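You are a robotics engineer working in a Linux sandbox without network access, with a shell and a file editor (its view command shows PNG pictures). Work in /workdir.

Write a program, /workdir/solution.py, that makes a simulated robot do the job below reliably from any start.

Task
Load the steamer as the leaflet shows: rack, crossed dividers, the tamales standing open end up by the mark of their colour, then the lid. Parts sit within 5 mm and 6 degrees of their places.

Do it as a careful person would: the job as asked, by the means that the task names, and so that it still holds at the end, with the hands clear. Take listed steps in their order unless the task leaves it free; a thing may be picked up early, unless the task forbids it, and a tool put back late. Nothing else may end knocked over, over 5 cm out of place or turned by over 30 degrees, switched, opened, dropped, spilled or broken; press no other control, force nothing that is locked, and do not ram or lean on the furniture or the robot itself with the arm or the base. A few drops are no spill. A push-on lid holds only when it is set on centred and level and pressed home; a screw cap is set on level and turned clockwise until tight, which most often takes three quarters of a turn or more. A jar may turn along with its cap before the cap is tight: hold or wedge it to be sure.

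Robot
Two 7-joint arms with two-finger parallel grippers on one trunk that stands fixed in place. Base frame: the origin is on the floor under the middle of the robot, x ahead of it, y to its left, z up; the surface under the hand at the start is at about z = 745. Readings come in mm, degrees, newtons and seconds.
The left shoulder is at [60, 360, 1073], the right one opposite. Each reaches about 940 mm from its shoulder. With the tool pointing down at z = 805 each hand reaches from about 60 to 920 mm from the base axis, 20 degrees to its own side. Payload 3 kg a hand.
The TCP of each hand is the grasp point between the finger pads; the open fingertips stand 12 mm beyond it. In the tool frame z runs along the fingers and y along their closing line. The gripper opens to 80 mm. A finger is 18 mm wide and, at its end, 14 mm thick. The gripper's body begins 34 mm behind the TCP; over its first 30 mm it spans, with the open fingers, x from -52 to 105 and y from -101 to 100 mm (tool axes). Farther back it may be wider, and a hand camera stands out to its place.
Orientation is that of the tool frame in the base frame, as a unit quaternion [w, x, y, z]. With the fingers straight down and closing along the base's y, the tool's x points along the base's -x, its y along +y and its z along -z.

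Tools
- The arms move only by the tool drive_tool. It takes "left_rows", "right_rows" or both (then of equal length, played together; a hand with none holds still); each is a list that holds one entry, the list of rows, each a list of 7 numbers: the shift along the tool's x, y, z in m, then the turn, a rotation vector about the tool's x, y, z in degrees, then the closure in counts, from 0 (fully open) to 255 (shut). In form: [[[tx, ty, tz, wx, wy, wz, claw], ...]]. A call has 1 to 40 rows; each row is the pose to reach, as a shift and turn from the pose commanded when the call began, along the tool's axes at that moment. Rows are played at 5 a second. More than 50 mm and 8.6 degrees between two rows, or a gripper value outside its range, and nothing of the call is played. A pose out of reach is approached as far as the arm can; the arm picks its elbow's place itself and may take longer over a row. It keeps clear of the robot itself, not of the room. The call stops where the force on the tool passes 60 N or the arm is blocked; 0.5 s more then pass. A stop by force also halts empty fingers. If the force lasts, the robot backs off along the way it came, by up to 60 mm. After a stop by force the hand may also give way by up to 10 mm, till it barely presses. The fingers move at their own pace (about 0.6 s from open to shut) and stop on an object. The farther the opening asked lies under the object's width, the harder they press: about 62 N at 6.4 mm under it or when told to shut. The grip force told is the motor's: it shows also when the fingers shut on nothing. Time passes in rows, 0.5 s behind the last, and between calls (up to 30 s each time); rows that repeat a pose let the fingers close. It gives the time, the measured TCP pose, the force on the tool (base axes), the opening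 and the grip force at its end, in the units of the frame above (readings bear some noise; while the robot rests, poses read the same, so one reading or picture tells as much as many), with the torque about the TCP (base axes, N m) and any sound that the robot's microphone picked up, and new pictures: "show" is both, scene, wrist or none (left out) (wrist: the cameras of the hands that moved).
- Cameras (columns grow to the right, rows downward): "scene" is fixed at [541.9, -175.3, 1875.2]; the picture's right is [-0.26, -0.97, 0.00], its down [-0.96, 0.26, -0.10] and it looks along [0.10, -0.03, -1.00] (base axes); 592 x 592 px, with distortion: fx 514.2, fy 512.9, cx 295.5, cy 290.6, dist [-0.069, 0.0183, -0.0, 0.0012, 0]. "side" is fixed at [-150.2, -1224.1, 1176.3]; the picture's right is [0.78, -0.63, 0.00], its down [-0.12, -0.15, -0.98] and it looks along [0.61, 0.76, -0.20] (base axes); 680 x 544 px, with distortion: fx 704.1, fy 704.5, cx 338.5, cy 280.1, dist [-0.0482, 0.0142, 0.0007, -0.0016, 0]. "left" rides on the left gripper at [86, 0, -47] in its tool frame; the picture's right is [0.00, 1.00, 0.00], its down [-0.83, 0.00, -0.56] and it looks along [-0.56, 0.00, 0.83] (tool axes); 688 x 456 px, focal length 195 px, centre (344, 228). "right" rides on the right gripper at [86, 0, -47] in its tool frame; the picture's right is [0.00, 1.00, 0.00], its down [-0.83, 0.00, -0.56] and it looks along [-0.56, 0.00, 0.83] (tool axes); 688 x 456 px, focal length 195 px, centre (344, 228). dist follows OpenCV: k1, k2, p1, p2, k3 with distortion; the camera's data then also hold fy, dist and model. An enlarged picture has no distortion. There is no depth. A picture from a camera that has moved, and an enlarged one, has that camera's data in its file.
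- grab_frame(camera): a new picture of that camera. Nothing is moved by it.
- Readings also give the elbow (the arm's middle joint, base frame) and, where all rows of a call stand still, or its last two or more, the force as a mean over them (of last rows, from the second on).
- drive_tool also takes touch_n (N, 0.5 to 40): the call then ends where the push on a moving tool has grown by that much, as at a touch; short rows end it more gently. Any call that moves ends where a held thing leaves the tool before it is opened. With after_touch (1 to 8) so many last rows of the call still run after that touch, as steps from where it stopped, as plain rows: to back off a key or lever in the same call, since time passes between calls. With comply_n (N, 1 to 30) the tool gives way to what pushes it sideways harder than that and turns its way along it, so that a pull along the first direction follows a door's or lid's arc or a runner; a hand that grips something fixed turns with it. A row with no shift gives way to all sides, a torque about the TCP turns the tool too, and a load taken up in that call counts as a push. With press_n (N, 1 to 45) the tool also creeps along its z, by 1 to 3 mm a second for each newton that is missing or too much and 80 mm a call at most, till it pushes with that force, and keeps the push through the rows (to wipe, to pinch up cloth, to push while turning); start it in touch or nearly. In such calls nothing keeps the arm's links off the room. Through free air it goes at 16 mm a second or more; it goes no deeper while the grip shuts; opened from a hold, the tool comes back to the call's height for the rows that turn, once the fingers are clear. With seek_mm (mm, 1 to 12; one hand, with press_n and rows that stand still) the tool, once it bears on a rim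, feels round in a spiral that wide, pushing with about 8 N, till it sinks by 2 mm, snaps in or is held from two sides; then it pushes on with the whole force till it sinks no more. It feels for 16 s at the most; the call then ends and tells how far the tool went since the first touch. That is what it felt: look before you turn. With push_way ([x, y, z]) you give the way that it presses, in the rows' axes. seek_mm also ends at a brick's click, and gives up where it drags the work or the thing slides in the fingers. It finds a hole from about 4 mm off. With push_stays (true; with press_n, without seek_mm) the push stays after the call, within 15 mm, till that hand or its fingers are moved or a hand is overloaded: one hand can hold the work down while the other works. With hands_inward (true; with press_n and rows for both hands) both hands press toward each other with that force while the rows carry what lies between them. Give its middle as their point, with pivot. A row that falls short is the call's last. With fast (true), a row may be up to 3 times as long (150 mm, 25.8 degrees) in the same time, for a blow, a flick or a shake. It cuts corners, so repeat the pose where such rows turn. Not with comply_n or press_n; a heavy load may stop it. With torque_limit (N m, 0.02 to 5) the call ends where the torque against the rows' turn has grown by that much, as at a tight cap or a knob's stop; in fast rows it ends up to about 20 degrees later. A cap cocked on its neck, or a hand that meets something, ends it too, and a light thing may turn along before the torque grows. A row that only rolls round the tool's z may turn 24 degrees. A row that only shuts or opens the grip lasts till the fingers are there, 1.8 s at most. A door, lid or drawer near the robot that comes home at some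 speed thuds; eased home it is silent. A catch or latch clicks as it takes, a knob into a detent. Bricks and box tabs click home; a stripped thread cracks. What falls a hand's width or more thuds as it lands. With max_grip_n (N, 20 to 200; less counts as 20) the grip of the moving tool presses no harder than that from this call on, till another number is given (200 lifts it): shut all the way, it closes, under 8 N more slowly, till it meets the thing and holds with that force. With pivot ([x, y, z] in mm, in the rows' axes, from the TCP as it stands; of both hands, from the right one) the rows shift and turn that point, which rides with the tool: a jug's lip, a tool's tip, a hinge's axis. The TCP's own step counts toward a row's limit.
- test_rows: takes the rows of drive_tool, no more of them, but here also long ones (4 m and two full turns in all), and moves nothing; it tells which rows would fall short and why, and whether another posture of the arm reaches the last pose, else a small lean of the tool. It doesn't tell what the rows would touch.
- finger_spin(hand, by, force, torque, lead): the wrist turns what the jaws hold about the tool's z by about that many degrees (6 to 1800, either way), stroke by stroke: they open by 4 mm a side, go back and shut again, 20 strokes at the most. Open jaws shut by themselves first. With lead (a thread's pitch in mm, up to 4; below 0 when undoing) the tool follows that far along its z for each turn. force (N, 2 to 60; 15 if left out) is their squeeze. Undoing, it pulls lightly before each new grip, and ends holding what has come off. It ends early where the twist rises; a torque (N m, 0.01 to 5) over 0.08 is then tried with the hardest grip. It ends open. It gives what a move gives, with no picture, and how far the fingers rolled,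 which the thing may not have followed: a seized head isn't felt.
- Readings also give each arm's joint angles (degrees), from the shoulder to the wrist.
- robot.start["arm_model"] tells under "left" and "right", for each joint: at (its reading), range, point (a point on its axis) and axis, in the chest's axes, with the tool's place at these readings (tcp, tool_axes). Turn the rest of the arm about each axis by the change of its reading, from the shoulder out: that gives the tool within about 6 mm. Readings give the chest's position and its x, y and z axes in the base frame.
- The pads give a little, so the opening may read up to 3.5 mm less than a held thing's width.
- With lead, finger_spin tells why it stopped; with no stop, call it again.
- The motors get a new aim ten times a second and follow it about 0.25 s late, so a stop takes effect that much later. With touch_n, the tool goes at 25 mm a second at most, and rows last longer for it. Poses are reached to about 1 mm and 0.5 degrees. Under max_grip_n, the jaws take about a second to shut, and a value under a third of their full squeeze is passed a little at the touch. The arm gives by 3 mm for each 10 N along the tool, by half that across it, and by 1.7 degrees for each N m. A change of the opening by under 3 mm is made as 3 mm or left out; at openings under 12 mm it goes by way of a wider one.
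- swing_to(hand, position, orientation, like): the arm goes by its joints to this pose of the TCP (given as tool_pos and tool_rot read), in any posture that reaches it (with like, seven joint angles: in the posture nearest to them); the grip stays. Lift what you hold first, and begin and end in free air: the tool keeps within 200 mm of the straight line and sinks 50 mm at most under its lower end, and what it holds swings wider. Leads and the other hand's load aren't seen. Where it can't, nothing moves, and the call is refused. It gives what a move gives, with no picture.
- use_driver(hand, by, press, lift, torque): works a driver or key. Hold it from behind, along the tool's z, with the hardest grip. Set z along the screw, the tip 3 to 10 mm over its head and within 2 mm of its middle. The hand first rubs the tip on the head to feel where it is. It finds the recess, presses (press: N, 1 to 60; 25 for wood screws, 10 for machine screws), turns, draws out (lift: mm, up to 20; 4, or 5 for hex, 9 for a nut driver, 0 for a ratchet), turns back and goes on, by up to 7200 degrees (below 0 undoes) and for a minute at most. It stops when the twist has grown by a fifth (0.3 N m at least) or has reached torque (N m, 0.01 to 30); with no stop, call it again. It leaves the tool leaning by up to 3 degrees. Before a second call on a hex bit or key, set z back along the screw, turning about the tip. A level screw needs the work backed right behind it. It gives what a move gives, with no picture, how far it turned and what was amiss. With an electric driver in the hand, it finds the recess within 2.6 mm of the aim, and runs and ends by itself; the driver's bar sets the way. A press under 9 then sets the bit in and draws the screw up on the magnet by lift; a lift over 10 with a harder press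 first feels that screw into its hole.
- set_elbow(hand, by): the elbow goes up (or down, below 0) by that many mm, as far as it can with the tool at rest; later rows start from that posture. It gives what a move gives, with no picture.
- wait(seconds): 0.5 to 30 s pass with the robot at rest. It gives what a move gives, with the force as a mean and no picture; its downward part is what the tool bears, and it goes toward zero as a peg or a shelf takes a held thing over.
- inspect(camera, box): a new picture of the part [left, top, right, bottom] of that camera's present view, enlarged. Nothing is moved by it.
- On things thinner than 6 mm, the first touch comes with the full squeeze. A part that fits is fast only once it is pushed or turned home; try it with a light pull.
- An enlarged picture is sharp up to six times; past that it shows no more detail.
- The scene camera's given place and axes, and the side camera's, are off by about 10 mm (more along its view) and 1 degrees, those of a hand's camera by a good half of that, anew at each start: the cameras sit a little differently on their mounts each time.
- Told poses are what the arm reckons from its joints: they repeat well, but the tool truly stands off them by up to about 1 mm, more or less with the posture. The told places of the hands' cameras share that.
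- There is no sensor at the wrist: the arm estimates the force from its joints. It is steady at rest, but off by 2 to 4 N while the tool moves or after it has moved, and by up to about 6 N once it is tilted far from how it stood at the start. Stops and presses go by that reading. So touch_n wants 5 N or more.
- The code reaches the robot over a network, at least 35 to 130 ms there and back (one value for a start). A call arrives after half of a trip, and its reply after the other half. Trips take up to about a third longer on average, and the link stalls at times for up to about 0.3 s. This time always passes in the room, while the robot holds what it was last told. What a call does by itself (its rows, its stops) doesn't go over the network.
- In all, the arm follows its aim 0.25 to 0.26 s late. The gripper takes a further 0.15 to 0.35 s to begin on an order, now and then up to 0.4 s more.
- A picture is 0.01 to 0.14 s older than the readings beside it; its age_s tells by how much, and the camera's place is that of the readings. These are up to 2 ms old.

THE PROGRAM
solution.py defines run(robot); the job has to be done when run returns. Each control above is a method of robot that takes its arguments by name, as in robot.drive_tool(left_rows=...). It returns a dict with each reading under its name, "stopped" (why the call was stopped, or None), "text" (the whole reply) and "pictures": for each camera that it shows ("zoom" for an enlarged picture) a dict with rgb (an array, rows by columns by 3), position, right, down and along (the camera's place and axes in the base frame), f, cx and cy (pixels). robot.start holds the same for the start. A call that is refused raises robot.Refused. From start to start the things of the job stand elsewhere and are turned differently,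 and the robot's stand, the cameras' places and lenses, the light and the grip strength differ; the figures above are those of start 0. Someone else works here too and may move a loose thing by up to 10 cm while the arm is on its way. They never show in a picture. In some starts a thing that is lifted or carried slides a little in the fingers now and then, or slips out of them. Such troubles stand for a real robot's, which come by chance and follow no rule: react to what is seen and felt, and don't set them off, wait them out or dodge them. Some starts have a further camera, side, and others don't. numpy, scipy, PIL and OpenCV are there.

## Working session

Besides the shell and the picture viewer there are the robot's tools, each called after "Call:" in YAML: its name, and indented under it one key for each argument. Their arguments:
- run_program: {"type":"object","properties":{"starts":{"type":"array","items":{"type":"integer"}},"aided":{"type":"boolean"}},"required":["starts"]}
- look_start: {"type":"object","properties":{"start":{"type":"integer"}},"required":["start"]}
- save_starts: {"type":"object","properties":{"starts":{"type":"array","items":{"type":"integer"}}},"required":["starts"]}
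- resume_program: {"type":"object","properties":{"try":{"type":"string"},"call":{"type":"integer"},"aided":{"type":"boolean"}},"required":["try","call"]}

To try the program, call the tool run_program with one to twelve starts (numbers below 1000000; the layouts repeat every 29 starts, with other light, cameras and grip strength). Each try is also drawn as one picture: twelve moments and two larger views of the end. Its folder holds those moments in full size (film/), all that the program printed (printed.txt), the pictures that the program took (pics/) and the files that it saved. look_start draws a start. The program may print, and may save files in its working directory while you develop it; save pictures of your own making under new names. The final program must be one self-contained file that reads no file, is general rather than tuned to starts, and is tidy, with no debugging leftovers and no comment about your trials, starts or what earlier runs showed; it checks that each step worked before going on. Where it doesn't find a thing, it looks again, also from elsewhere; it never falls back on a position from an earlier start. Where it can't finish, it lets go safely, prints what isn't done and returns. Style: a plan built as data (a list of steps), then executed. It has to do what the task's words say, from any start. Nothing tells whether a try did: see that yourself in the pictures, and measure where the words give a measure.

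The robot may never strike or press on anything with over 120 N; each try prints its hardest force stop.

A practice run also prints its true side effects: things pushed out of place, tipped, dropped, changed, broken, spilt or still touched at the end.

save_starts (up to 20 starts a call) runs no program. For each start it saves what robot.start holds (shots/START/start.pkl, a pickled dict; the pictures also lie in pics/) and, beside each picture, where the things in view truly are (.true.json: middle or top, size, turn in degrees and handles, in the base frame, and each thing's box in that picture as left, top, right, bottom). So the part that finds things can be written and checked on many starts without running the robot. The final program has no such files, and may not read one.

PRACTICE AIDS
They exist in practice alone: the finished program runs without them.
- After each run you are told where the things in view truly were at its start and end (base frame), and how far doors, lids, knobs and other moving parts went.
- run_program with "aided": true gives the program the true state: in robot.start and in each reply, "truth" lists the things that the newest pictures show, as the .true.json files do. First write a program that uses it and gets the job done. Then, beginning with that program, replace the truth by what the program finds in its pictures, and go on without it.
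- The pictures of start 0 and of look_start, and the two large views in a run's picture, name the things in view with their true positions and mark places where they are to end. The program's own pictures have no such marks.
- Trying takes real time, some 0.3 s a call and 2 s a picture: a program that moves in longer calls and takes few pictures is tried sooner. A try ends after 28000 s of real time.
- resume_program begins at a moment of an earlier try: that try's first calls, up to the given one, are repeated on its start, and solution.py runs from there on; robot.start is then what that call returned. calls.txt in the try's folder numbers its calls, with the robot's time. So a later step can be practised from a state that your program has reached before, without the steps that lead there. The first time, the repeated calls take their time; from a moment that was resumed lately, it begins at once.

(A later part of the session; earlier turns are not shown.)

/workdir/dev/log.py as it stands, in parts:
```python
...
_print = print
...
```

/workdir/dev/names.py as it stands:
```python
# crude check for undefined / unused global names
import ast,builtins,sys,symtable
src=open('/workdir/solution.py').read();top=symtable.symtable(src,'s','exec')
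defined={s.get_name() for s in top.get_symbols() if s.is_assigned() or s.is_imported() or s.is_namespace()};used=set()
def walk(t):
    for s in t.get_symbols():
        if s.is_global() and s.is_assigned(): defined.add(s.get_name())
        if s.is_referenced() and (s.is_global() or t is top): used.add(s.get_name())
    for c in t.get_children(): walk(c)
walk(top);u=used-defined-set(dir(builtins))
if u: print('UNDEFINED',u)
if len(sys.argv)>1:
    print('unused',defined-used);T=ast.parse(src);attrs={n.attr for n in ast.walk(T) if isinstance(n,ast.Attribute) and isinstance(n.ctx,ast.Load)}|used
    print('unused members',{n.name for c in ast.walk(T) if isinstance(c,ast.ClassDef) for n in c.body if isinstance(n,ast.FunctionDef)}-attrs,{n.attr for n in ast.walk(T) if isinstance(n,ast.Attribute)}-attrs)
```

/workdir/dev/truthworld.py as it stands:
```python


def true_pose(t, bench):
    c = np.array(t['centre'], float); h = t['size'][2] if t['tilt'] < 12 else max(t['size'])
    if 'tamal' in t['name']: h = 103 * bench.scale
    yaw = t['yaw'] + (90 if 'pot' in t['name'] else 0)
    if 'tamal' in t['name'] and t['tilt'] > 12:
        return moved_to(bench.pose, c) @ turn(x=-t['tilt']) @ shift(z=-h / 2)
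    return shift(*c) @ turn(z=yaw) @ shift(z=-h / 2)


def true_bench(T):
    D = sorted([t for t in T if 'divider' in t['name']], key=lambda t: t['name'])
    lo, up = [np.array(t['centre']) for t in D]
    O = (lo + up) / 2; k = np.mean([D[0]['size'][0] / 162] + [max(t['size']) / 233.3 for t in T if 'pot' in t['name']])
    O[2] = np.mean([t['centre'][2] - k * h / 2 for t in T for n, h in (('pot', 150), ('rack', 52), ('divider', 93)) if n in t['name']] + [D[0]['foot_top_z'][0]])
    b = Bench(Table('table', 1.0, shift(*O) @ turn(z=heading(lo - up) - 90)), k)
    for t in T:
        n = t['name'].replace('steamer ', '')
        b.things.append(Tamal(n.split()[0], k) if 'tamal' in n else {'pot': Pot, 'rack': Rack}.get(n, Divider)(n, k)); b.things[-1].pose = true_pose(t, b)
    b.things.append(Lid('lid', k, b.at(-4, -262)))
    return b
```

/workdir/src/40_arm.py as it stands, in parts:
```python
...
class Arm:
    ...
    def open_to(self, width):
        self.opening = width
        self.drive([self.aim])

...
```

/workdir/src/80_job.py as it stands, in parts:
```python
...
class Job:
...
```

```bash
cd /workdir && cat build.sh dev/log.py dev/lib.py dev/lg.sh dev/ed.py dev/x2.py dev/x7.py; ls; ls runs 2>/dev/null | tail -30
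```

```text
#!/bin/bash
# build.sh stub | dev | final
cd /workdir
case $1 in
stub) cat src/[0-5]*.py dev/truthworld.py dev/stub.py src/80_job.py dev/log.py > solution.py;;
dev) cat src/*.py dev/truthworld.py dev/log.py $2 > solution.py;;
final) cat src/*.py > solution.py;;
esac
python3 -c "import ast;ast.parse(open('solution.py').read())"; wc -l solution.py
python3 dev/names.py


# ---- development logging ----
import pickle, sys, time
LOG = open('log.txt', 'w')
np.set_printoptions(precision=1, suppress=True, linewidth=220)
def note(*a):
    print(*a, file=LOG, flush=True)
class Spy:
    def __init__(s, robot):
        s.robot = robot; s.start = dict(robot.start); s.start['pictures'] = {c: robot.start['pictures'].get(c) or robot.grab_frame(camera=c)['pictures'][c] for c in ('scene', 'left', 'right')}; s.Refused = robot.Refused; s.n = 0; s.job = None; s.focus = None; s.truth = []; s.tn = 0
    def __getattr__(s, name):
        def call(**kw):
            r = getattr(s.robot, name)(**kw); s.n += 1; s.last = r
            f = sys._getframe(1); st = []
            while f: st.append(f.f_code.co_name); f = f.f_back
            st = [x for x in st[:st.index('_run') if '_run' in st else None] if x not in ('open_to', 'drive', 'try_go', 'go', 'do', 'load', 'look_at', 'look', 'whole', 'run', '<module>', '_app', '_run_code', '_run_module_as_main')][:3]
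            if name in ('inspect', 'grab_frame'):
                s.truth = (r.get('truth') or []) + (s.truth if s.tn == s.n - 1 else []); s.tn = s.n
                p = dict(r['pictures']['zoom' if name == 'inspect' else kw['camera']]); rgb = p.pop('rgb'); j = s.job
                p.update(cam=kw['camera'], truth=r.get('truth'), stack=st, png=cv2.imencode('.png', rgb)[1])
                if j:
                    p['arms'] = {k: (a.pose, a.width, a.held and j.bench.things.index(a.held), a.grasp and a.grasp.hold) for k, a in j.arms.items()}
                    p['corr'] = {k: (c.pose, c.cast) for k, c in j.eyes.cameras.items()}
                    if j.bench: p['bench'] = (j.bench.pose, j.bench.scale, [(t.name, t.pose, t.in_pot, t.stretch) for t in j.bench.things]); p['focus'] = getattr(s, 'focus', None)
                pickle.dump(p, open('p%04d.pkl' % s.n, 'wb')); note(s.n, name, kw['camera'], *st)
            else:
                side = kw.get('hand') or ('left' if 'left_rows' in kw else 'right')
                extra = [l[:110] for l in r['text'].split('\n') if l.strip() and not l.startswith(('left_', 'right_', 'chest', 'time_s', 'truth')) and 'joints allow' not in l and 'stops so' not in l]
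                note(s.n, r['time_s'], side[0], *st, np.array(r[side + '_tool_pos']), 'F', np.array(r[side + '_wrist_force']), 'w', r[side + '_gripper_width'], r[side + '_finger_force'], 'q', np.round(r[side + '_joint angles']).astype(int), *extra)
                if r['stopped'] and 'pinch' not in st or any('ound' in e or 'thud' in e for e in extra): print('  !', s.n, side, *st, np.array(r[side + '_wrist_force']), [e[:50] for e in extra][:2])
            return r
        return call
_job_init = Job.__init__
def _init(self, robot):
    _job_init(self, robot); robot.job = self
Job.__init__ = _init
_approach = Job.approach
def _app(self, arm, thing, *a):
    SPY.focus = self.bench.things.index(thing); note('== approach', thing.name, arm.side, 'lean', round(180 - lean_of(a[0])))
    return _approach(self, arm, thing, *a)
Job.approach = _app
def terr(t):
    b = SPY.job.bench; c = [x for x in SPY.truth if x['name'].endswith(t.name)]
    if not c: return t.name + ' ?'
    m = t.middle(t.pose); x = min(c, key=lambda x: norm(x['centre'] - m)); s = '%s err %s lean %.1f/%d' % (t.name, m - x['centre'], lean_of(t.pose), x['tilt'])
    if isinstance(t, (Pot, Divider)): s += ' yaw %.1f' % ((heading(t.pose[:3, 0]) - x['yaw'] + 45) % 90 - 45)
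    if t is not b.pot and b.pot.is_under(t.pose): s += ' inpot %s' % apply(inv(b.pot.pose), m)
    return s
def _wrap(cls, name, after):
    f = getattr(cls, name)
    def _app(*a, **k):
        t0 = time.process_time(); r = f(*a, **k); after(r, time.process_time() - t0, *a); return r
    setattr(cls, name, _app)
_wrap(Eyes, 'match', lambda r, dt, e, t, v, *a: note('   match', t.name, '%.2f' % r, len(v), '%.1fs' % dt))
_wrap(Eyes, 'measure', lambda r, dt, e, t, *a: e.bench.things and note('   measure', terr(t)))
_wrap(Eyes, 'measure_held', lambda r, dt, e, arm, *a: note('   held', apply(inv(arm.pose), arm.held.middle(arm.held.pose)), *[terr(t) for t in (arm.held, *a)]))
_print = print
def print(*a, **k):
    _print(*a, **k)
    if not k: note('##', *a)
_run = run
def run(robot):
    global SPY
    SPY = Spy(robot)
    try: _run(SPY)
    except Exception as e:
        import traceback; note(traceback.format_exc()); print('CRASH', repr(e), [(f.name, f.lineno) for f in traceback.extract_tb(e.__traceback__)[-3:]])
import glob,sys
sys.path.insert(0,'/workdir/dev')
for _f in sorted(glob.glob('/workdir/src/*.py'))+['/workdir/dev/truthworld.py']: exec(compile(open(_f).read(),_f,'exec'))
import pickle,time
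np.set_printoptions(precision=2,suppress=True,linewidth=200)
def old(s,n,corr=np.eye(4)):
    p=pickle.load(open(f'/workdir/runs/011_start{s}/{n}.pkl','rb'));return View(p['cam'],p,corr)
def oldbench(s): return true_bench(pickle.load(open(f'/workdir/runs/011_start{s}/truth.pkl','rb')))
def dots(im,uv,c=(255,0,0),r=1):
    for u in np.reshape(uv,(-1,2)):
        if np.all(abs(u)<5000):
            if r: cv2.circle(im,tuple(np.round(u*16).astype(int).tolist()),int(16*r),c,-1,cv2.LINE_AA,4)
            elif 0<=u[0]<im.shape[1]-1 and 0<=u[1]<im.shape[0]-1: im[round(u[1]),round(u[0])]=c
    return im
def sheet(name,ims,cols,w=None):
    if w: ims=[cv2.resize(i,(w,round(w*i.shape[0]/i.shape[1])),interpolation=cv2.INTER_AREA if w<i.shape[1] else cv2.INTER_CUBIC) for i in ims]
    H=max(i.shape[0] for i in ims);W=max(i.shape[1] for i in ims);o=np.zeros((H*-(-len(ims)//cols),W*cols,3),np.uint8)
    for n,i in enumerate(ims): o[n//cols*H:,n%cols*W:][:i.shape[0],:i.shape[1]]=i if i.ndim==3 else i[...,None]
    cv2.imwrite(f'/workdir/v/{name}.png',o[...,::-1])
def label(im,t): cv2.putText(im,str(t),(3,16),0,.55,(0,0,0),3);cv2.putText(im,str(t),(3,16),0,.55,(255,255,255),1);return im
def rec(run,n):
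    p=pickle.load(open(f'/workdir/runs/{run}/p{n:04d}.pkl','rb'));p['rgb']=cv2.imdecode(p['png'],1);p['n']=n;return p
def recs(run):
    for f in sorted(glob.glob(f'/workdir/runs/{run}/p[0-9]*.pkl')): yield rec(run,int(f[-8:-4]))
class Cam:
    def __init__(s,name=''): s.pose=np.eye(4);s.name=name;s.cast=np.zeros(3)
def cams(): return {n:Cam(n) for n in('scene','left','right')}
def view(p,C):
    v=View(C[p['cam']],p,[Hand(a[0],a[1]) for a in p.get('arms',{}).values()]);v.p=p;v.rgb=p['rgb'];return v
def draw(v,sights,within=None,z=1):
    im=cv2.resize(v.rgb,None,fx=z,fy=z,interpolation=cv2.INTER_CUBIC)
    for t,w,e in sights:
        if w is v and len(e):
            dots(im,(v.trace(e,t.pose,t.scale)[0]+.5)*z-.5,(0,255,255))
            if within:
                px,wt=snap(t,v,e,within);dots(im,(px[norm(wt,axis=1)>0]+.5)*z-.5,(255,0,255))
    return im
def vec(P): return np.r_[place_of(P),turn_of(P)]
def calcams(run):
    C=cams()
    for k,p in pickle.load(open('/workdir/dev/cal.pkl','rb'))[run].items(): C[k].pose=p
    return C
def state(p):
    C=cams()
    for k,(a,b) in p['corr'].items(): C[k].pose,C[k].cast=a,b
    bp,k,T=p['bench'];b=Bench(Table('table',1.,bp),k)
    for n,pose,ip,st in T:
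        t=Tamal(n.split()[0],k) if 'tamal' in n else {'pot':Pot,'rack':Rack,'lid':Lid}.get(n,Divider)(n,k);t.pose,t.in_pot,t.stretch=pose,ip,st;t.seated=ip is not None;b.things.append(t)
    E=Eyes.__new__(Eyes);E.bench=b;E.cameras=C;E.arms={}
    return E
def tpose(t,truth,b):
    c=[x for x in truth or [] if x['name'].endswith(t.name)]
    return c and min(c,key=lambda x:norm(x['centre']-t.middle(t.pose)))
#!/bin/bash
# lg.sh run : compact vision log
awk '/inspect/{n=$1} /^   match/{m=m" "$(NF-2)} /^   (measure|held)/{sub(/^ +/,"");print n,m,$0;m=""} /^(==|##)/{print m,$0;m=""} / (pinch|grip) /{x=$0;sub(/.* w /,"",x);sub(/ q .*/,"",x);print $1,$2,"close",x}' /workdir/runs/$1/log.txt | sed -E 's/ +/ /g;s/\[ /[/g;s/ \]/]/g;s/ tamal//;s/ divider//;s/measure /m /;s/ err//g;s/ lean / /g'
def ed(p,*pairs):
    p='/workdir/'+p;s=open(p).read()
    for a,b in zip(pairs[::2],pairs[1::2]):
        if isinstance(a,tuple):
            i=s.index(a[0]);j=s.index(a[1],i+1) if a[1] else len(s);s=s[:i]+b+s[j:]
        else:
            assert s.count(a)>=1,('missing',a);s=s.replace(a,b)
    open(p,'w').write(s)

_mip = Eyes.measure_in_pot
def _li(self, *things):
    for t in things: t.least_likeness = -1
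    try: _mip(self, *things)
    finally:
        for t in things: del t.least_likeness
Eyes.measure_in_pot = _li

def _run(robot):
    job = Job(robot)
    seen = {(t['name'], tuple(t['centre'])): t for t in robot.start['truth']}
    job.bench = job.eyes.bench = b = true_bench(list(seen.values())); rng = np.random.default_rng(1)
    for side in job.arms:
        arm = job.arms[side]; job.park_all(but=arm); arm.rise(b)
        for n, t in enumerate([t for t in b.things if 'tamal' in t.name and apply(inv(b.pose), place_of(t.pose))[1] * MIRROR[side] < 0 and lean_of(t.pose) < 5]):
            cc, p = best_holds(b, side, t, t.pose[None], t.from_above(10, (0, 15, 30)[n % 3]), 42, 0)
            if cc[0] == np.inf: continue
            p = shift(*rng.normal(0, .6, 3)) @ p[0]
            arm.open_to(41); arm.travel(b, raised(p, 4)); arm.settle(raised(p, 4))
            for i in range(2):
                n0 = robot.n; ok = arm.pinch(25 * b.scale, TOUCH); n1 = robot.n; f0 = arm.squeeze
                arm.wedge(TAPER_GRIP); o = (n1 - n0 + 1) // 3, f0, 10 + p[2, 3] - arm.pose[2, 3], arm.squeeze; q = moved_to(p, place_of(arm.pose))
                arm.try_go(raised(p, 35), pace=10)
                if i:
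                    arm.try_go(raised(p, 150), pace=30); arm.try_go(shift(-60, 100 * MIRROR[side], 150) @ p); robot.wait(seconds=20); arm.try_go(raised(p, 150)); arm.try_go(raised(p, 35), pace=30)
                f = arm.squeeze; arm.try_go(raised(q, 3), pace=8)
                _print('%d/%.0f d%.0f %.1f>%.1f' % (*o, f), end=' '); arm.release()
                if not ok or f < .8: break
                arm.open_to(41); arm.go(raised(p, 4))
            _print('|', end=' ')
        _print(); arm.rise(b)
build.sh
dev
mont.py
pics
runs
shots
solution.py
src
start0
v
043_start61
044_start36
044_start61
045_start119
045_start148
045_start3
045_start32
045_start7
045_start90
046_start119
046_start61
047_start119
047_start3
047_start7
048_start119
048_start148
048_start3
048_start7
049_start3
049_start30
050_start3
051_start3
052_start29
052_start34
052_start36
052_start43
053_start34
053_start39
053_start58
053_start7
```

```bash
cd /workdir && grep -n -E "pinch|wedge|== approach" runs/053_start7/log.txt | sed -E 's/ q \[.*//; s/ F \[[^]]*\]//; s/ +/ /g' | awk '{ $1=""; print }' | sed -n 5,75p | cut -c1-100; cat dev/carry.py
```

```text
 approach green tamal right lean 5
 277.0 r pinch close_on take [ 640. -229. 865.6] w 29.6 0.0
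 278.3 r pinch close_on take [ 640. -229. 865.6] w 26.6 0.0
 279.5 r pinch close_on take [ 640. -229.1 865.6] w 33.6 0.0
 280.5 r pinch close_on take [ 640. -229.1 865.6] w 28.6 0.1
 281.8 r pinch close_on take [ 640. -229.1 865.6] w 25.7 0.4
 283.0 r pinch close_on take [ 640. -229.1 865.6] w 31.7 0.1
 284.1 r pinch close_on take [ 640. -229.1 865.6] w 27.7 0.2
 285.4 r pinch close_on take [ 640. -229.1 865.5] w 25.2 0.9
 286.4 r pinch close_on take [ 640. -229.2 865.5] w 31.2 0.0
 287.6 r pinch close_on take [ 640. -229.2 865.5] w 27.2 0.0
 288.8 r pinch close_on take [ 639.9 -229. 865.4] w 21.3 11.7
 approach green tamal right lean 5
 345.8 r pinch close_on take [ 642. -228.7 864.9] w 30.0 0.0
 347.1 r pinch close_on take [ 642. -228.7 864.9] w 27.0 0.1
 348.4 r pinch close_on take [ 642. -228.7 864.9] w 34.0 0.1
 349.8 r pinch close_on take [ 642. -228.7 865. ] w 29.0 0.0
 351.1 r pinch close_on take [ 642. -228.7 864.9] w 26.0 0.0
 352.3 r pinch close_on take [ 642. -228.7 865. ] w 32.0 0.1
 353.6 r pinch close_on take [ 642. -228.7 865. ] w 28.0 0.0
 354.9 r pinch close_on take [ 642. -228.7 864.9] w 25.1 0.5
 356.0 r pinch close_on take [ 642. -228.7 865. ] w 32.1 0.1
 357.2 r pinch close_on take [ 642. -228.6 864.9] w 27.1 0.2
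 358.5 r pinch close_on take [ 642. -228.7 864.9] w 24.4 1.0
 359.8 r pinch close_on take [ 642. -228.6 865. ] w 31.4 0.1
 361.0 r pinch close_on take [ 642. -228.7 865. ] w 26.4 0.2
 362.3 r pinch close_on take [ 642. -228.7 865. ] w 24.0 0.7
 363.6 r pinch close_on take [ 642. -228.7 865. ] w 30.0 0.2
 364.8 r pinch close_on take [ 642. -228.7 865. ] w 26.0 0.1
 366.0 r pinch close_on take [ 642. -228.7 864.9] w 23.8 1.5
 366.8 r wedge close_on take [ 642.1 -228.7 864.6] w 23.8 2.0
 367.6 r wedge close_on take [ 642.3 -228.9 863.9] w 23.9 1.9
 368.4 r wedge close_on take [ 642.3 -228.8 862.6] w 24.1 3.0
 369.2 r wedge close_on take [ 642.1 -228.8 861.8] w 24.3 2.9
 370.1 r wedge close_on take [ 642.3 -228.6 861. ] w 24.4 3.4
 370.9 r wedge close_on take [ 642.3 -228.6 859.7] w 24.6 3.1
 371.7 r wedge close_on take [ 642.3 -228.7 858.9] w 24.7 3.9
 372.5 r wedge close_on take [ 642.4 -228.8 857.8] w 24.8 3.5
 373.4 r wedge close_on take [ 642. -228.7 857. ] w 25.1 4.1
 374.3 r wedge close_on take [ 642.7 -228.3 855.9] w 25.3 5.7
 approach green tamal right lean 5
 426.4 r pinch close_on take [ 671.6 -399.3 865.5] w 29.9 0.0
 427.7 r pinch close_on take [ 671.6 -399.3 865.5] w 26.9 0.2
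 428.9 r pinch close_on take [ 671.6 -399.3 865.5] w 32.9 0.1
 429.9 r pinch close_on take [ 671.5 -399.4 865.5] w 28.9 0.1
 431.2 r pinch close_on take [ 671.5 -399.4 865.5] w 26.1 0.4
 432.6 r pinch close_on take [ 671.5 -399.4 865.5] w 32.0 0.0
 433.8 r pinch close_on take [ 671.5 -399.4 865.5] w 28.0 0.1
 435.1 r pinch close_on take [ 671.5 -399.4 865.5] w 25.5 0.6
 436.1 r pinch close_on take [ 671.5 -399.5 865.5] w 31.4 0.0
 437.4 r pinch close_on take [ 671.5 -399.5 865.5] w 27.4 0.0
 438.8 r pinch close_on take [ 671.5 -399.5 865.5] w 25.1 1.3
 439.6 r wedge close_on take [ 671.5 -399.6 865. ] w 25.2 1.5
 440.4 r wedge close_on take [ 671.6 -399.5 863.8] w 25.3 1.6
 441.3 r wedge close_on take [ 671.5 -399.7 863.1] w 25.4 1.8
 442.1 r wedge close_on take [ 671.5 -399.5 862. ] w 25.6 2.1
 442.9 r wedge close_on take [ 671.5 -399.6 861.1] w 25.8 2.8
 443.7 r wedge close_on take [ 671.3 -399.3 860.2] w 25.9 3.4
 444.5 r wedge close_on take [ 671.6 -399.5 859.3] w 26.1 3.2
 445.3 r wedge close_on take [ 672.3 -399.4 858.4] w 26.2 4.0
 446.1 r wedge close_on take [ 671.9 -399.5 857.5] w 26.4 4.5
 approach green tamal left lean 25
 497.1 l pinch close_on take [706.6 219.9 864.7] w 29.6 0.0
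 498.4 l pinch close_on take [706.6 219.8 864.8] w 26.6 0.0
 499.4 l pinch close_on take [706.6 219.8 864.8] w 32.6 0.0
 500.7 l pinch close_on take [706.6 219.8 864.8] w 28.6 0.0
 502.0 l pinch close_on take [706.6 219.8 864.8] w 25.8 0.6
 503.2 l pinch close_on take [706.7 219.8 864.8] w 32.8 0.0
 504.2 l pinch close_on take [706.7 219.8 864.8] w 27.8 0.0
 505.5 l pinch close_on take [706.7 219.8 864.8] w 25.3 0.9
 507.0 l pinch close_on take [706.7 219.8 864.8] w 32.3 0.1
import re,sys
for run in sys.argv[1:]:
    print(run);cur=None
    for l in open(f'/workdir/runs/{run}/log.txt'):
        m=re.match(r'(\d+) ([\d.]+) ([lr]) ([a-z_ ]*)\[.* w ([\d.]+) ([\d.]+) q',l)
        if not m: continue
        st=m[4].split()
        if 'wedge' in st: cur=[m[1],m[3],m[5]+'/'+m[6]];fs=[]
        elif cur:
            if 'release' in st: print(*cur,'| %.1f'%(sum(fs)/max(len(fs),1)));cur=None
            elif 'settle' in st: fs.append(float(m[6]))
            else: cur.append(st[0][:2]+m[5]+'/'+m[6])
```

```bash
cd /workdir && ls runs | grep -E "_start7$"; for r in $(ls runs | grep -E "_start7$" | tail -7 | head -6); do echo "--- $r"; head -c 900 runs/$r/printed.txt; done; ls dev; for r in runs/0[3-5]*; do grep -h -E " grip " $r/log.txt 2>/dev/null | head -1 | sed -E "s|.* w ([0-9.]+) ([0-9.]+) q.*|${r#runs/???_start}:\2|"; done | sort -u -t: -k1,1n | tr '\n' ' '
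```

```text
011_start7
015_start7
016_start7
017_start7
018_start7
029_start7
031_start7
045_start7
047_start7
048_start7
053_start7
--- 018_start7
k 1.062 full 16 0.0 0.0 0.0 0.0 0.0 0.0 0.0 0.0 0.0 0.0
  ! 31 right [-1.1  1.5  2.2] ['stopped in row 1 (right hand): the held thing left']
g [ 672 -401] 26.6: 26.6/13 26.4/0@1.3 (2.3) up 26.4/0 (0.0) 0
  ! 42 right [0.4 0.5 1.2] ['stopped in row 3 (right hand): the held thing left']
g [ 642 -229] 26.1: 26.8/2 (1.2) up 25.9/0 (0.1) 0
r [ 712 -301] 25.6: 26.8/3 (2.0) up 26.7/2 (1.9) 12
p [ 712 -229] 25.1: 26.2/3 (3.1) up 26.2/3 (3.1) 12
y [ 766 -425] 24.6: 25.9/4 (3.5) up 25.9/4 (3.5) 12
  ! 74 right rise [-0.2  0.9  0.6] ['heard: thud, thud']
y [ 642 -301] 23.6: 25.6/5 (4.6) up 25.5/5 (4.6) 11
--- 029_start7
Traceback (most recent call last):
  File "solution.py", line 1579, in run
    _run(SPY)
    ~~~~^^^^^
  File "solution.py", line 1507, in run
    if not job.do(step):
           ~~~~~~^^^^^^
  File "solution.py", line 1472, in do
    step.action(self, *step.details)
    ~~~~~~~~~~~^^^^^^^^^^^^^^^^^^^^^
  File "solution.py", line 1373, in slide_pot
    self.approach(arm, pot, pick, 6)
    ~~~~~~~~~~~~~^^^^^^^^^^^^^^^^^^^
  File "solution.py", line 1554, in _app
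    return _approach(self, arm, thing, *a)
  File "solution.py", line 1360, in approach
    self.eyes.confirm(thing, views)
    ~~~~~~~~~~~~~~~~~^^^^^^^^^^^^^^
  File "solution.py", line 1260, in confirm
    if likene--- 031_start7
stand red tamal 1: the right hand met something
stand red tamal 1: the red tamal does not show
stand red tamal 1: the red tamal does not show
stand red tamal 1: the red tamal does not show
Not done: stand red tamal 1; stand red tamal 2; stand red tamal 3; stand pink tamal 1; stand pink tamal 2; stand pink tamal 3; stand yellow tamal 1; stand yellow tamal 2; stand yellow tamal 3; put on the lid; clear the hands
--- 045_start7
full 16.6: 0-2.0/5 0-2.4/6 0-2.3/5 | 0-2.3/6 0-2.2/5 0-2.3/5 | 0-1.9/6 0-2.3/5 0-2.2/5 | 0-2.2/6 0-2.3/5 0-2.4/5 | 0-2.2/4 0-2.3/5 0-2.0/5 | 0-2.5/5 0-2.3/5 0-2.3/5 | 
full 16.2: 0-2.2/5 0-2.3/6 0-2.4/4 | 0-2.2/5 0-2.1/6 0-2.3/6 | 0-2.0/5 0-2.0/6 0-2.3/6 | 0-2.3/6 0-2.2/5 0-2.4/6 | 0-2.0/5 0-2.4/6 0-2.4/5 | 0-1.9/5   ! 253 left [ 0.9 -2.2 -3.3] ['stopped in row 3 (left hand): the held thing left ']
0-2.3/6>0 | 
--- 047_start7
k 1.0623686981738132 16.7
  ! 38 right touch [0.4 0.4 0.8] ['stopped in row 1 (right hand): the held thing left']
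3:24.8/1.3   ! 55 right touch [-0.4  1.1  1.7] ['stopped in row 1 (right hand): the held thing left']
6:25.9/1.3   ! 78 right touch [-0.5  0.1  1.8] ['stopped in row 1 (right hand): the held thing left']
10:27.1/1.1   ! 98 right touch [0.2 0.4 1.6] ['stopped in row 1 (right hand): the held thing left']
13:27.9/1.4   ! 115 right touch [-0.1  0.8  4.1] ['stopped in row 1 (right hand): the held thing left']
16:29.1/1.1   ! 132 right touch [-0.1  1.5  3.6] ['stopped in row 1 (right hand): the held thing left']
20:30.2/1.2 25:32.2/1.1   ! 163 right touch [-0.1  1.2  3. ] ['stopped in row 1 (right hand): the held thing left']
32:33.4/1.2   ! 183 right touch [-1.2  1.8  3.8] ['stopped in row 1 (right hand): the held thing left']
40:33.6/1.2 
6:25.7/1.4/1 8:25.8/2.1/2 10:26.1/1.7/3 1--- 048_start7
4/2 d14 4.2>4.2 3/1 d16 4.4>4.8 | 3/1 d14 4.9>4.2 2/1 d15 4.3>4.2 | 4/2 d13 4.3>4.1 3/1 d12 4.2>3.9 | 3/1 d16 4.2>4.7 3/1 d14 4.3>3.8 | 4/2 d14 4.4>4.4 4/2 d11 4.4>4.4 |   ! 288 right rise travel [-1.3  1.3  1.6] ['heard: thud, thud']
3/1 d15 4.5>4.7 3/2 d14 4.4>4.9 | 
3/1 d16 4.5>5.2 3/2 d16 6.2>4.6 | 3/2 d14 4.3>4.2 4/2 d13 4.2>4.1 | 3/2 d16 4.5>4.3 2/1 d17 4.4>4.1 | 3/1 d16 4.5>4.4 3/1 d15 4.9>4.4 | 3/1 d16 4.7>4.4 4/2 d15 4.5>4.3 | 2/1 d17 4.5>4.2 4/2 d14 4.5>3.8 | 
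base0.py
c1.py
c2.py
cal.pkl
carry.py
dbg_lean.py
dims.json
dims.py
e1.py
e2.py
e3.py
ed.py
fake.py
fill.py
layouts.py
lg.sh
lib.py
log.py
moves.py
names.py
plan_all.py
prod_all.py
room.py
s1.py
s2.py
s3.py
s4.py
s5.py
s6.py
s7.py
show.py
stub.py
t.py
truthworld.py
x1.py
x2.py
x3.py
x4.py
x5.py
x6.py
x7.py
x8.py
x9.py
3:60.1 7:21.0 29:25.0 30:38.7 34:47.2 36:53.4 39:38.1 43:48.0 58:38.2 61:45.9 
```

```bash
cd /workdir && ls -t dev/x*.py; ls runs/045_start7 | head; cat dev/x6.py | cut -c1-200; for r in 045_start3 045_start32 045_start90; do head -c 420 runs/$r/printed.txt; echo; done; sed -n 8,24p runs/045_start7/log.txt | sed -E 's/ q \[.*//; s/ F \[[^]]*\]//; s/ +/ /g'; sed -n 8,24p runs/045_start7/calls.txt | cut -c1-150
```

```text
dev/x2.py
dev/x9.py
dev/x8.py
dev/x7.py
dev/x5.py
dev/x6.py
dev/x4.py
dev/x3.py
dev/x1.py
calls.txt
film
film.png
log.txt
pics
printed.txt
solution.py

def _run(robot):
    job = Job(robot); R = robot.robot
    seen = {(t['name'], tuple(t['centre'])): t for t in robot.start['truth']}
    job.bench = job.eyes.bench = b = true_bench(list(seen.values())); rng = np.random.default_rng(1)
    def rd(r): return '%.1f/%.1f%s' % (r[side + '_gripper_width'], r[side + '_finger_force'], 'S' if r['stopped'] else '')
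    def row(ws, dz=0, **k):
        r = R.drive_tool(**{side + '_rows': [[[0,0,dz/1000*(i+1)/len(ws),0,0,0,255*(1-w/80)] for i, w in enumerate(ws)]]}, **k); arm.read(r); arm.opening = ws[-1]
        arm.aim = arm.pose
        return rd(r)
    for side in ['right']:
        arm = job.arms[side]; job.park_all(but=arm); arm.robot = R; arm.rise(b)
        for n, t in enumerate([t for t in b.things if 'tamal' in t.name and apply(inv(b.pose), place_of(t.pose))[1] * MIRROR[side] < 0 and lean_of(t.pose) < 5]):
            cc, p = best_holds(b, side, t, t.pose[None], t.from_above(10, 0), 42, 0)
            if cc[0] == np.inf: continue
            arm.open_to(36); arm.travel(b, p[0]); arm.settle(p[0])
            by, force, lead = ((-200, 4, -1), (-6, 4, -1), (-60, 6, -.1), (-200, 2, -.1), (200, 4, -1), (-400, 8, -1))[n]
            t0 = R.wait(seconds=.5)['time_s']
            r = R.finger_spin(hand=side, by=by, force=force, lead=lead); arm.read(r); arm.aim = arm.pose
            extra = [l[:150] for l in r['text'].split('\n') if l.strip() and not l.startswith(('left_', 'right_', 'chest', 'time_s', 'truth'))]
            d = inv(p[0]) @ arm.pose
            print(by, force, lead, '%.1fs' % (r['time_s'] - t0), rd(r), place_of(d), turn_of(d), extra, rd(R.wait(seconds=2)), end=' ')
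            if arm.squeeze > .8:
                w = arm.width - 1.2
                print(row([w] * 3, -20), row([w] * 3, 20 - d[2, 3]), end=' ')
            print(); row([40] * 3)
        arm.rise(b)
full 46.0: 2-0.5/5 2-0.5/4 2-0.5/4 | 2-0.3/4 1-0.5/5 2-0.3/4 | 1-0.3/6 1-0.3/6 1-0.3/6 | 1-0.6/4 2-0.5/4 2-0.3/4 | 1-0.6/5 2-0.3/4 1-0.6/5 | 1-0.1/4 1-0.3/4 1-0.5/6 | 
full 46.1: 2-0.3/5 1-0.5/5 1-0.1/3 | 1-0.5/3 2-0.6/4 1+0.1/4 | 1-0.5/4 1-0.7/4 2-0.3/5 | 1-0.6/5 2-0.3/4 1-0.6/5 | 2-0.5/4 2-0.5/3 2-0.5/4 | 

full 37.3: 3-0.9/4 2-0.6/3 3-0.9/4 | 2-0.6/4 3-0.6/4 2-0.2/3 | 1-0.6/4 3-0.2/4 1-0.2/4 | 2-0.9/4 3-0.9/4 2-0.6/4 | 3-0.9/4 3-0.9/4 3-0.9/4 | 2-0.6/4 3-0.6/4 2-0.2/4 | 
full 37.7: 1-0.2/4 1-0.2/4 1-0.2/5 | 1-0.6/4 2-0.2/4 1-0.2/4 | 1-0.6/4 2+0.1/4 1-0.2/5 | 1-0.2/4 1-0.2/4 1-0.2/4 | 1-0.2/5 1-0.2/5 1-0.2/4 | 

full 48.5: 2-0.7/4 2-0.7/4 2-0.7/4 | 2-0.7/4 2-0.6/4 2-0.6/4 | 2-0.6/4 2-0.7/4 2-0.6/3 | 2-0.7/4 2-0.7/3 2-0.7/4 | 3-1.1/5 2-0.8/4 2-0.7/4 | 2-0.6/4 2-0.6/4 2-0.6/3 | 
full 35.4: 2-0.8/4 2-0.8/5 2-0.8/4 | 2-0.8/4 2-0.8/4 2-0.8/4 | 2-0.8/4 2-0.8/4 2-0.8/4 | 2-0.7/4 2-0.7/4 2-0.7/4 | 2-0.7/4 2-0.7/4 2-0.6/4 | 

8 17.4 r travel [ 671.9 -400.7 859.6] w 40.6 0.1
9 18.2 r settle [ 671.9 -400.7 859.7] w 40.6 0.1
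10 19.4 r pinch [ 671.9 -400.9 859.6] w 25.6 5.2
11 20.6 r [ 671.4 -400.7 871. ] w 25.4 5.7
12 22.4 r [ 671.7 -400.7 860. ] w 25.4 5.0
13 23.7 r release [ 671.7 -400.7 860.1] w 29.5 0.3
14 24.9 r [ 671.7 -400.7 860.1] w 41.5 0.0
15 26.1 r pinch [ 671.7 -400.8 860. ] w 25.2 6.0
16 27.2 r [ 672.2 -401. 871.3] w 25.0 6.1
17 29.0 r [ 672.3 -400.6 859.8] w 25.0 5.4
18 30.0 r release [ 672.2 -400.6 859.9] w 29.0 0.4
19 31.0 r [ 672.2 -401.7 860.1] w 41.0 0.2
20 32.2 r pinch [ 672.2 -401.8 860. ] w 25.3 4.8
21 33.3 r [ 672.1 -401.7 871.3] w 25.2 5.0
22 35.1 r [ 672.5 -400.8 859.9] w 25.3 3.8
23 36.2 r release [ 672.6 -400.7 860. ] w 29.3 0.5
24 37.2 r [ 671.5 -400.6 860. ] w 41.3 0.2
8 17.4 s drive_tool
9 18.2 s drive_tool
10 19.4 s drive_tool
11 20.6 s drive_tool
12 22.4 s drive_tool
13 23.7 s drive_tool
14 24.9 s drive_tool
15 26.1 s drive_tool
16 27.2 s drive_tool
17 29.0 s drive_tool
18 30.0 s drive_tool
19 31.0 s drive_tool
20 32.2 s drive_tool
21 33.3 s drive_tool
22 35.1 s drive_tool
23 36.2 s drive_tool
24 37.2 s drive_tool
```

```bash
cd /workdir && for r in 045_start119 045_start148 044_start61 043_start61; do echo "-- $r"; head -c 700 runs/$r/printed.txt; echo; done; grep -A22 "def pinch" runs/045_start7/solution.py | head -40; cat dev/x5.py | cut -c1-190 | tail -14
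```

```text
-- 045_start119
full 26.3: 4-6.8/15>0 | 2-1.3/3 3-7.3/12>0 | 4-1.3/3 2-7.0/13>0 | 10-0.6/0 | 4-6.6/17>0 | 3-2.9/6 4-2.0/3 5-2.2/4 | 
full 28.9: 4-1.3/4 3-2.9/6 5-8.0/14>0 | 4-1.3/3 4-7.5/12>0 | 5-1.5/4 3-7.0/13>0 | 4-2.9/5>0 | 4-1.3/3 4-1.3/3 3-1.3/3 | 

-- 045_start148
full 33.8: 3-0.9/4 4-0.9/4 2-0.9/3 | 3-0.6/3 3-0.6/4 2-0.4/3 | 1-0.6/4 3-0.6/3 3-0.6/4 | 2-0.6/3 3-1.1/4 2-0.9/3 | 3-1.1/4 3-1.1/4 3-1.1/4 | 2-0.4/4 3-0.6/4 3-0.6/4 | 
full 31.7: 3-0.4/4 3-0.4/3 3-0.4/3 | 3-0.6/4 3-0.4/4 3-0.4/4 | 3-0.6/4 2-0.4/4 3-0.6/3 | 2-0.4/4 3-0.6/4 2-0.4/3 | 1-0.6/4 2-0.4/3 1-0.6/3 | 

-- 044_start61
full 35.2
P1: 28.6>22.4/12S 28.6>23.5/6 29.2>24.1/0 
P5: 26.2>17.3/20S 
P3: 27.9>25.8/4S 27.9>25.5/3 27.5>25.5/4S 27.5>25.5/5S 27.5>25.5/4S 27.5>25.5/5S 27.5>25.5/5S 27.5>25.5/4S 27.5>25.5/5 27.5>25.8/5 
P1: 28.6>20.7/32S 
P5: 26.5>20.7/32S 
P3: 27.9>25.5/4 27.5>25.5/5S 27.5>25.5/5S 27.5>25.5/4S 27.5>25.5/5S 27.5>25.5/5S 27.5>25.5/5S 27.5>25.5/5S 27.5>25.5/4S 27.5>25.5/4 
full 35.7
P1: 28.9>17.3/18S 
P5: 26.9>18.0/19S 
P3: 27.9>25.8/4S 27.5>25.5/4S 27.5>25.5/5S 27.5>25.5/4S 27.5>25.5/5S 27.5>25.5/4S 27.5>25.5/5S 27.5>25.5/4S 27.5>25.5/4S 27.5>25.5/5S 
P5: 26.9>23.5/9S 26.5>17.3/18S 
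P3: 27.2>25.2/5 27.2>25.2/4 27.2>25.2/5 27.5>25.5/5S 27.5>25.5/5S 27.5>25.5/5S 27.5>25.5/4S 27.5>25.5/5S 27.5>
-- 043_start61
full 35.3
0: 27.5 25.5/4S | 28.6 26.2/2 24.8/8 | 29.9 26.9/1 24.8/8S | 27.5 25.5/4S | 28.6 26.2/2 | 29.2 26.5/2 23.5/3S | 
1: 29.2 26.2/1 18.4/19S | 
2: 29.2 26.5/2 18.7/18S | 
3: 27.5 25.5/3S | 28.6 25.8/2 18.4/20S | 
4: 28.6 26.2/2 24.5/7 | 29.6 26.9/1 25.2/6 | 27.2 24.8/8S | 28.9 26.5/2 25.2/8 | 29.9 27.2/1 25.5/5 | 27.5 25.5/5S | 
5: 29.2 26.5/1 18.4/17S | 
full 29.6
0: 28.2 25.8/3 | 28.6 26.2/2 | 29.2 26.5/2 18.4/16S | 
1: 28.2 25.8/3 | 29.9 26.9/1 22.8/35S | 28.2 25.2/0 22.1/0 | 
2: 30.3 27.2/1 25.2/5 | 27.5 25.5/5S | 28.6 26.2/3 | 30.3 27.2/1 24.1/39S | 28.2 25.2/0 22.1/0 | 
4: 29.2 26.5/2 24.8/7 | 29.9 26.9/0 18.7/16S | 
5: 29.2 26.5/2 18.0/16S | 

    def pinch(self, width):
        """Close on a soft thing just enough to lift it; tell whether it is there.

        Strong fingers that are held up short of the opening asked go on to crush it. So they
        close by their smallest step, which passes that opening, from ever nearer to the thing.
        """
        if self.strength < WEAK_GRIP:
            self.open_to(width - 4.5)
            return self.holds()
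        start = width + 2.0
        for _ in range(10):
            self.open_to(start)
            start = self.width
            for step in (2.0, 2.3):
                if self.width > start - 0.7:
                    self.open_to(start - step)
            if self.squeeze > min(PINCH_FORCE, self.strength / 9):
                self.opening = self.width + 0.5
                return True
            start -= 0.55 if self.holds() else 1.2
            self.open_to(start + 4.5)
        return False

                arm.open_to(44); arm.go(raised(p, 10 - d), pace=5); f = touch(w + 7, 1.0); w = arm.width; _print('%d:%.1f/%.1f' % (d, w, f), end=' ')
        elif n in (1, 2):
            arm.go(raised(p, 4), pace=5); f = touch(26 * k + 2.5, 1.0); arm.opening = arm.width + 1.2
            for d in range(6, 22, 2):
                arm.try_go(raised(p, 10 - d), pace=2); _print('%d:%.1f/%.1f/%.0f' % (d, arm.width, arm.squeeze, robot.last['right_wrist_force'][2]), end=' ')
                if robot.last['right_wrist_force'][2] > 12: break
        else:
            f = touch(26 * k + 2.8, (.5, .9, 1.4)[n - 3]); _print('%.1f/%.1f' % (arm.width, f), end=' '); arm.opening = arm.width + .8
            arm.try_go(raised(p, 10), pace=10); _print('%.1f' % force(), end=' ')
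            arm.try_go(raised(p, 180), pace=30); _print('%.1f' % force(), end=' ')
            arm.try_go(shift(0, 200, 180) @ p); arm.try_go(raised(p, 180)); _print('%.1f' % force(), end=' ')
            arm.try_go(raised(p, 2), pace=20)
        arm.open_to(44); _print()
    arm.rise(b)
```

```bash
cd /workdir && cat > dev/x1.py <<'E'

def _run(robot):
    job = Job(robot)
    for arm in job.arms.values():
        for base in (28, 35):
            for step in (1.2, 1.4, 1.5, 1.6, 1.7, 1.8, 1.9):
                arm.open_to(base + 5); arm.open_to(base); s = arm.width
                arm.open_to(s - step); _print('%.1f:%.1f' % (step, s - arm.width), end=' ')
            _print(s)
E
./build.sh dev dev/x1.py
```

```text
1740 solution.py
```

Call:
run_program:
  starts: [7]
  aided: true

```text
start 7: the program ran to its end; ended at 91 s after 84 calls; force stops 0; side effects: none; picture: runs/054_start7/film.png
truly, at the start (base frame, mm): steamer pot middle [773.0, -39.0, 828.0], turned -90.0 degrees; steamer rack middle [852.0, 235.0, 776.0], turned -90.0 degrees; lower divider middle [847.0, 104.0, 798.0], turned 0.0 degrees; upper divider middle [849.0, -182.0, 798.0], turned 0.0 degrees; green tamal middle [672.0, -401.0, 803.0], turned 136.0 degrees; green tamal middle [642.0, -229.0, 803.0], turned -90.0 degrees; green tamal middle [709.0, 222.0, 803.0], turned -90.0 degrees; red tamal middle [712.0, -301.0, 803.0], turned -90.0 degrees; red tamal middle [710.0, 150.0, 803.0], turned -90.0 degrees; red tamal middle [639.0, 293.0, 803.0], turned -90.0 degrees; pink tamal middle [712.0, -229.0, 803.0], turned -90.0 degrees; pink tamal middle [707.0, 334.0, 803.0], turned -178.0 degrees; pink tamal middle [639.0, 221.0, 803.0], turned -90.0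 degrees; yellow tamal middle [766.0, -425.0, 803.0], turned -106.0 degrees; yellow tamal middle [642.0, -301.0, 803.0], turned -90.0 degrees; yellow tamal middle [640.0, 150.0, 803.0], turned -90.0 degrees
truly, at the end (base frame, mm): steamer pot middle [773.0, -39.0, 828.0], turned -90.0 degrees; steamer rack middle [852.0, 235.0, 776.0], turned -90.0 degrees; lower divider middle [847.0, 104.0, 798.0], turned 0.0 degrees; upper divider middle [849.0, -182.0, 798.0], turned 0.0 degrees; green tamal middle [672.0, -401.0, 803.0], turned 136.0 degrees; green tamal middle [642.0, -229.0, 803.0], turned -90.0 degrees; green tamal middle [709.0, 222.0, 803.0], turned -90.0 degrees; red tamal middle [712.0, -301.0, 803.0], turned -90.0 degrees; red tamal middle [710.0, 150.0, 803.0], turned -90.0 degrees; red tamal middle [639.0, 293.0, 803.0], turned -90.0 degrees; pink tamal middle [712.0, -229.0, 803.0], turned -90.0 degrees; pink tamal middle [707.0, 334.0, 803.0], turned -178.0 degrees; pink tamal middle [639.0, 221.0, 803.0], turned -90.0 degrees; yellow tamal middle [766.0, -425.0, 803.0], turned -106.0 degrees; yellow tamal middle [642.0, -301.0, 803.0], turned -90.0 degrees; yellow tamal middle [640.0, 150.0, 803.0], turned -90.0 degrees
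1.2:0.0 1.4:0.0 1.5:0.0 1.6:0.0 1.7:0.0 1.8:3.0 1.9:3.0 27.8
1.2:0.0 1.4:0.0 1.5:0.0 1.6:0.0 1.7:0.0 1.8:3.0 1.9:3.0 34.8
1.2:0.0 1.4:0.0 1.5:0.0 1.6:0.0 1.7:0.0 1.8:0.0 1.9:3.0 28.1
1.2:0.0 1.4:0.0 1.5:0.0 1.6:0.0 1.7:0.0 1.8:3.0 1.9:3.0 35.1
```

```bash
cd /workdir && tail -22 runs/044_start61/solution.py | cut -c1-210; echo; tail -16 runs/043_start61/solution.py | cut -c1-210
```

```text
        r = R.drive_tool(**{side + '_rows': [[[0,0,z/1000,0,0,0,255*(1-w/80)] for w, z in zip(ws, zs)]]}, **k); arm.read(r); arm.opening = ws[-1]; T.append(r['time_s'])
        if r['stopped']: arm.aim = moved_to(arm.aim, place_of(arm.pose))
        return r[side + '_gripper_width'], r[side + '_finger_force'], 'S' if r['stopped'] else ''
    for side in job.arms:
        arm = job.arms[side]; job.park_all(but=arm); arm.robot = R; arm.rise(b); print('full', row([0] * 3)[1])
        for n, t in enumerate([t for t in b.things if 'tamal' in t.name and apply(inv(b.pose), place_of(t.pose))[1] * MIRROR[side] < 0 and lean_of(t.pose) < 5]):
            cc, p = best_holds(b, side, t, t.pose[None], t.from_above(10, 10), 42, 0)
            if cc[0] == np.inf: continue
            P = ('P1', 'P5', 'P3')[n % 3]; print(P, end=': '); c = 26 * b.scale + .3
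            arm.open_to(41); arm.travel(b, p[0]); arm.settle(p[0])
            for i in range(10):
                if P == 'P1':
                    W = row([c + 2])[0]; A = W - 4.7; o = row([W + 1.4, A, A - .8, A - .8, A - .8], [1.5, 3, 1.5, 0, 0]); a = A - .8
                if P == 'P5':
                    W = row([c + 2.3])[0]; W = row([W - 2.05])[0]; a = W - 3.25; o = row([a] * 2)
                if P == 'P3':
                    W = row([c + .7])[0]; a = W - 2.05; o = row([a] * 2)
                print('%.1f>%.1f/%.0f%s' % (W, *o), end=' ')
                arm.opening = 41; arm.drive([arm.aim, p[0] @ shift(y=rng.normal(0, .4))])
                if o[1] < .7 or o[0] < 21: break
            print()
        arm.rise(b)

    for side in job.arms:
        arm = job.arms[side]; job.park_all(but=arm); arm.robot = R; arm.rise(b); print('full', row([0] * 3)[1])
        for n, t in enumerate([t for t in b.things if 'tamal' in t.name and apply(inv(b.pose), place_of(t.pose))[1] * MIRROR[side] < 0 and lean_of(t.pose) < 5]):
            cc, p = best_holds(b, side, t, t.pose[None], t.from_above(10, 10), 42, 0)
            if cc[0] == np.inf: continue
            O = []; print(n, end=': ')
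            arm.open_to(41); arm.travel(b, p[0]); arm.settle(p[0])
            for i in range(6):
                o = row([26 * b.scale + (1, 2, 3)[(n + i) % 3]]); print('%.1f' % o[0], end=' ')
                for _ in range(3):
                    if o[1] < 2.5 and o[0] > 23.5: o = row([o[0] - 2.1]); print('%.1f/%.0f%s' % o, end=' ')
                print('|', end=' ')
                arm.opening = 41; arm.drive([arm.aim, p[0] @ shift(y=rng.normal(0, .4))])
                if o[1] < 2.5 or o[0] < 21: break
            print()
        arm.rise(b)
```

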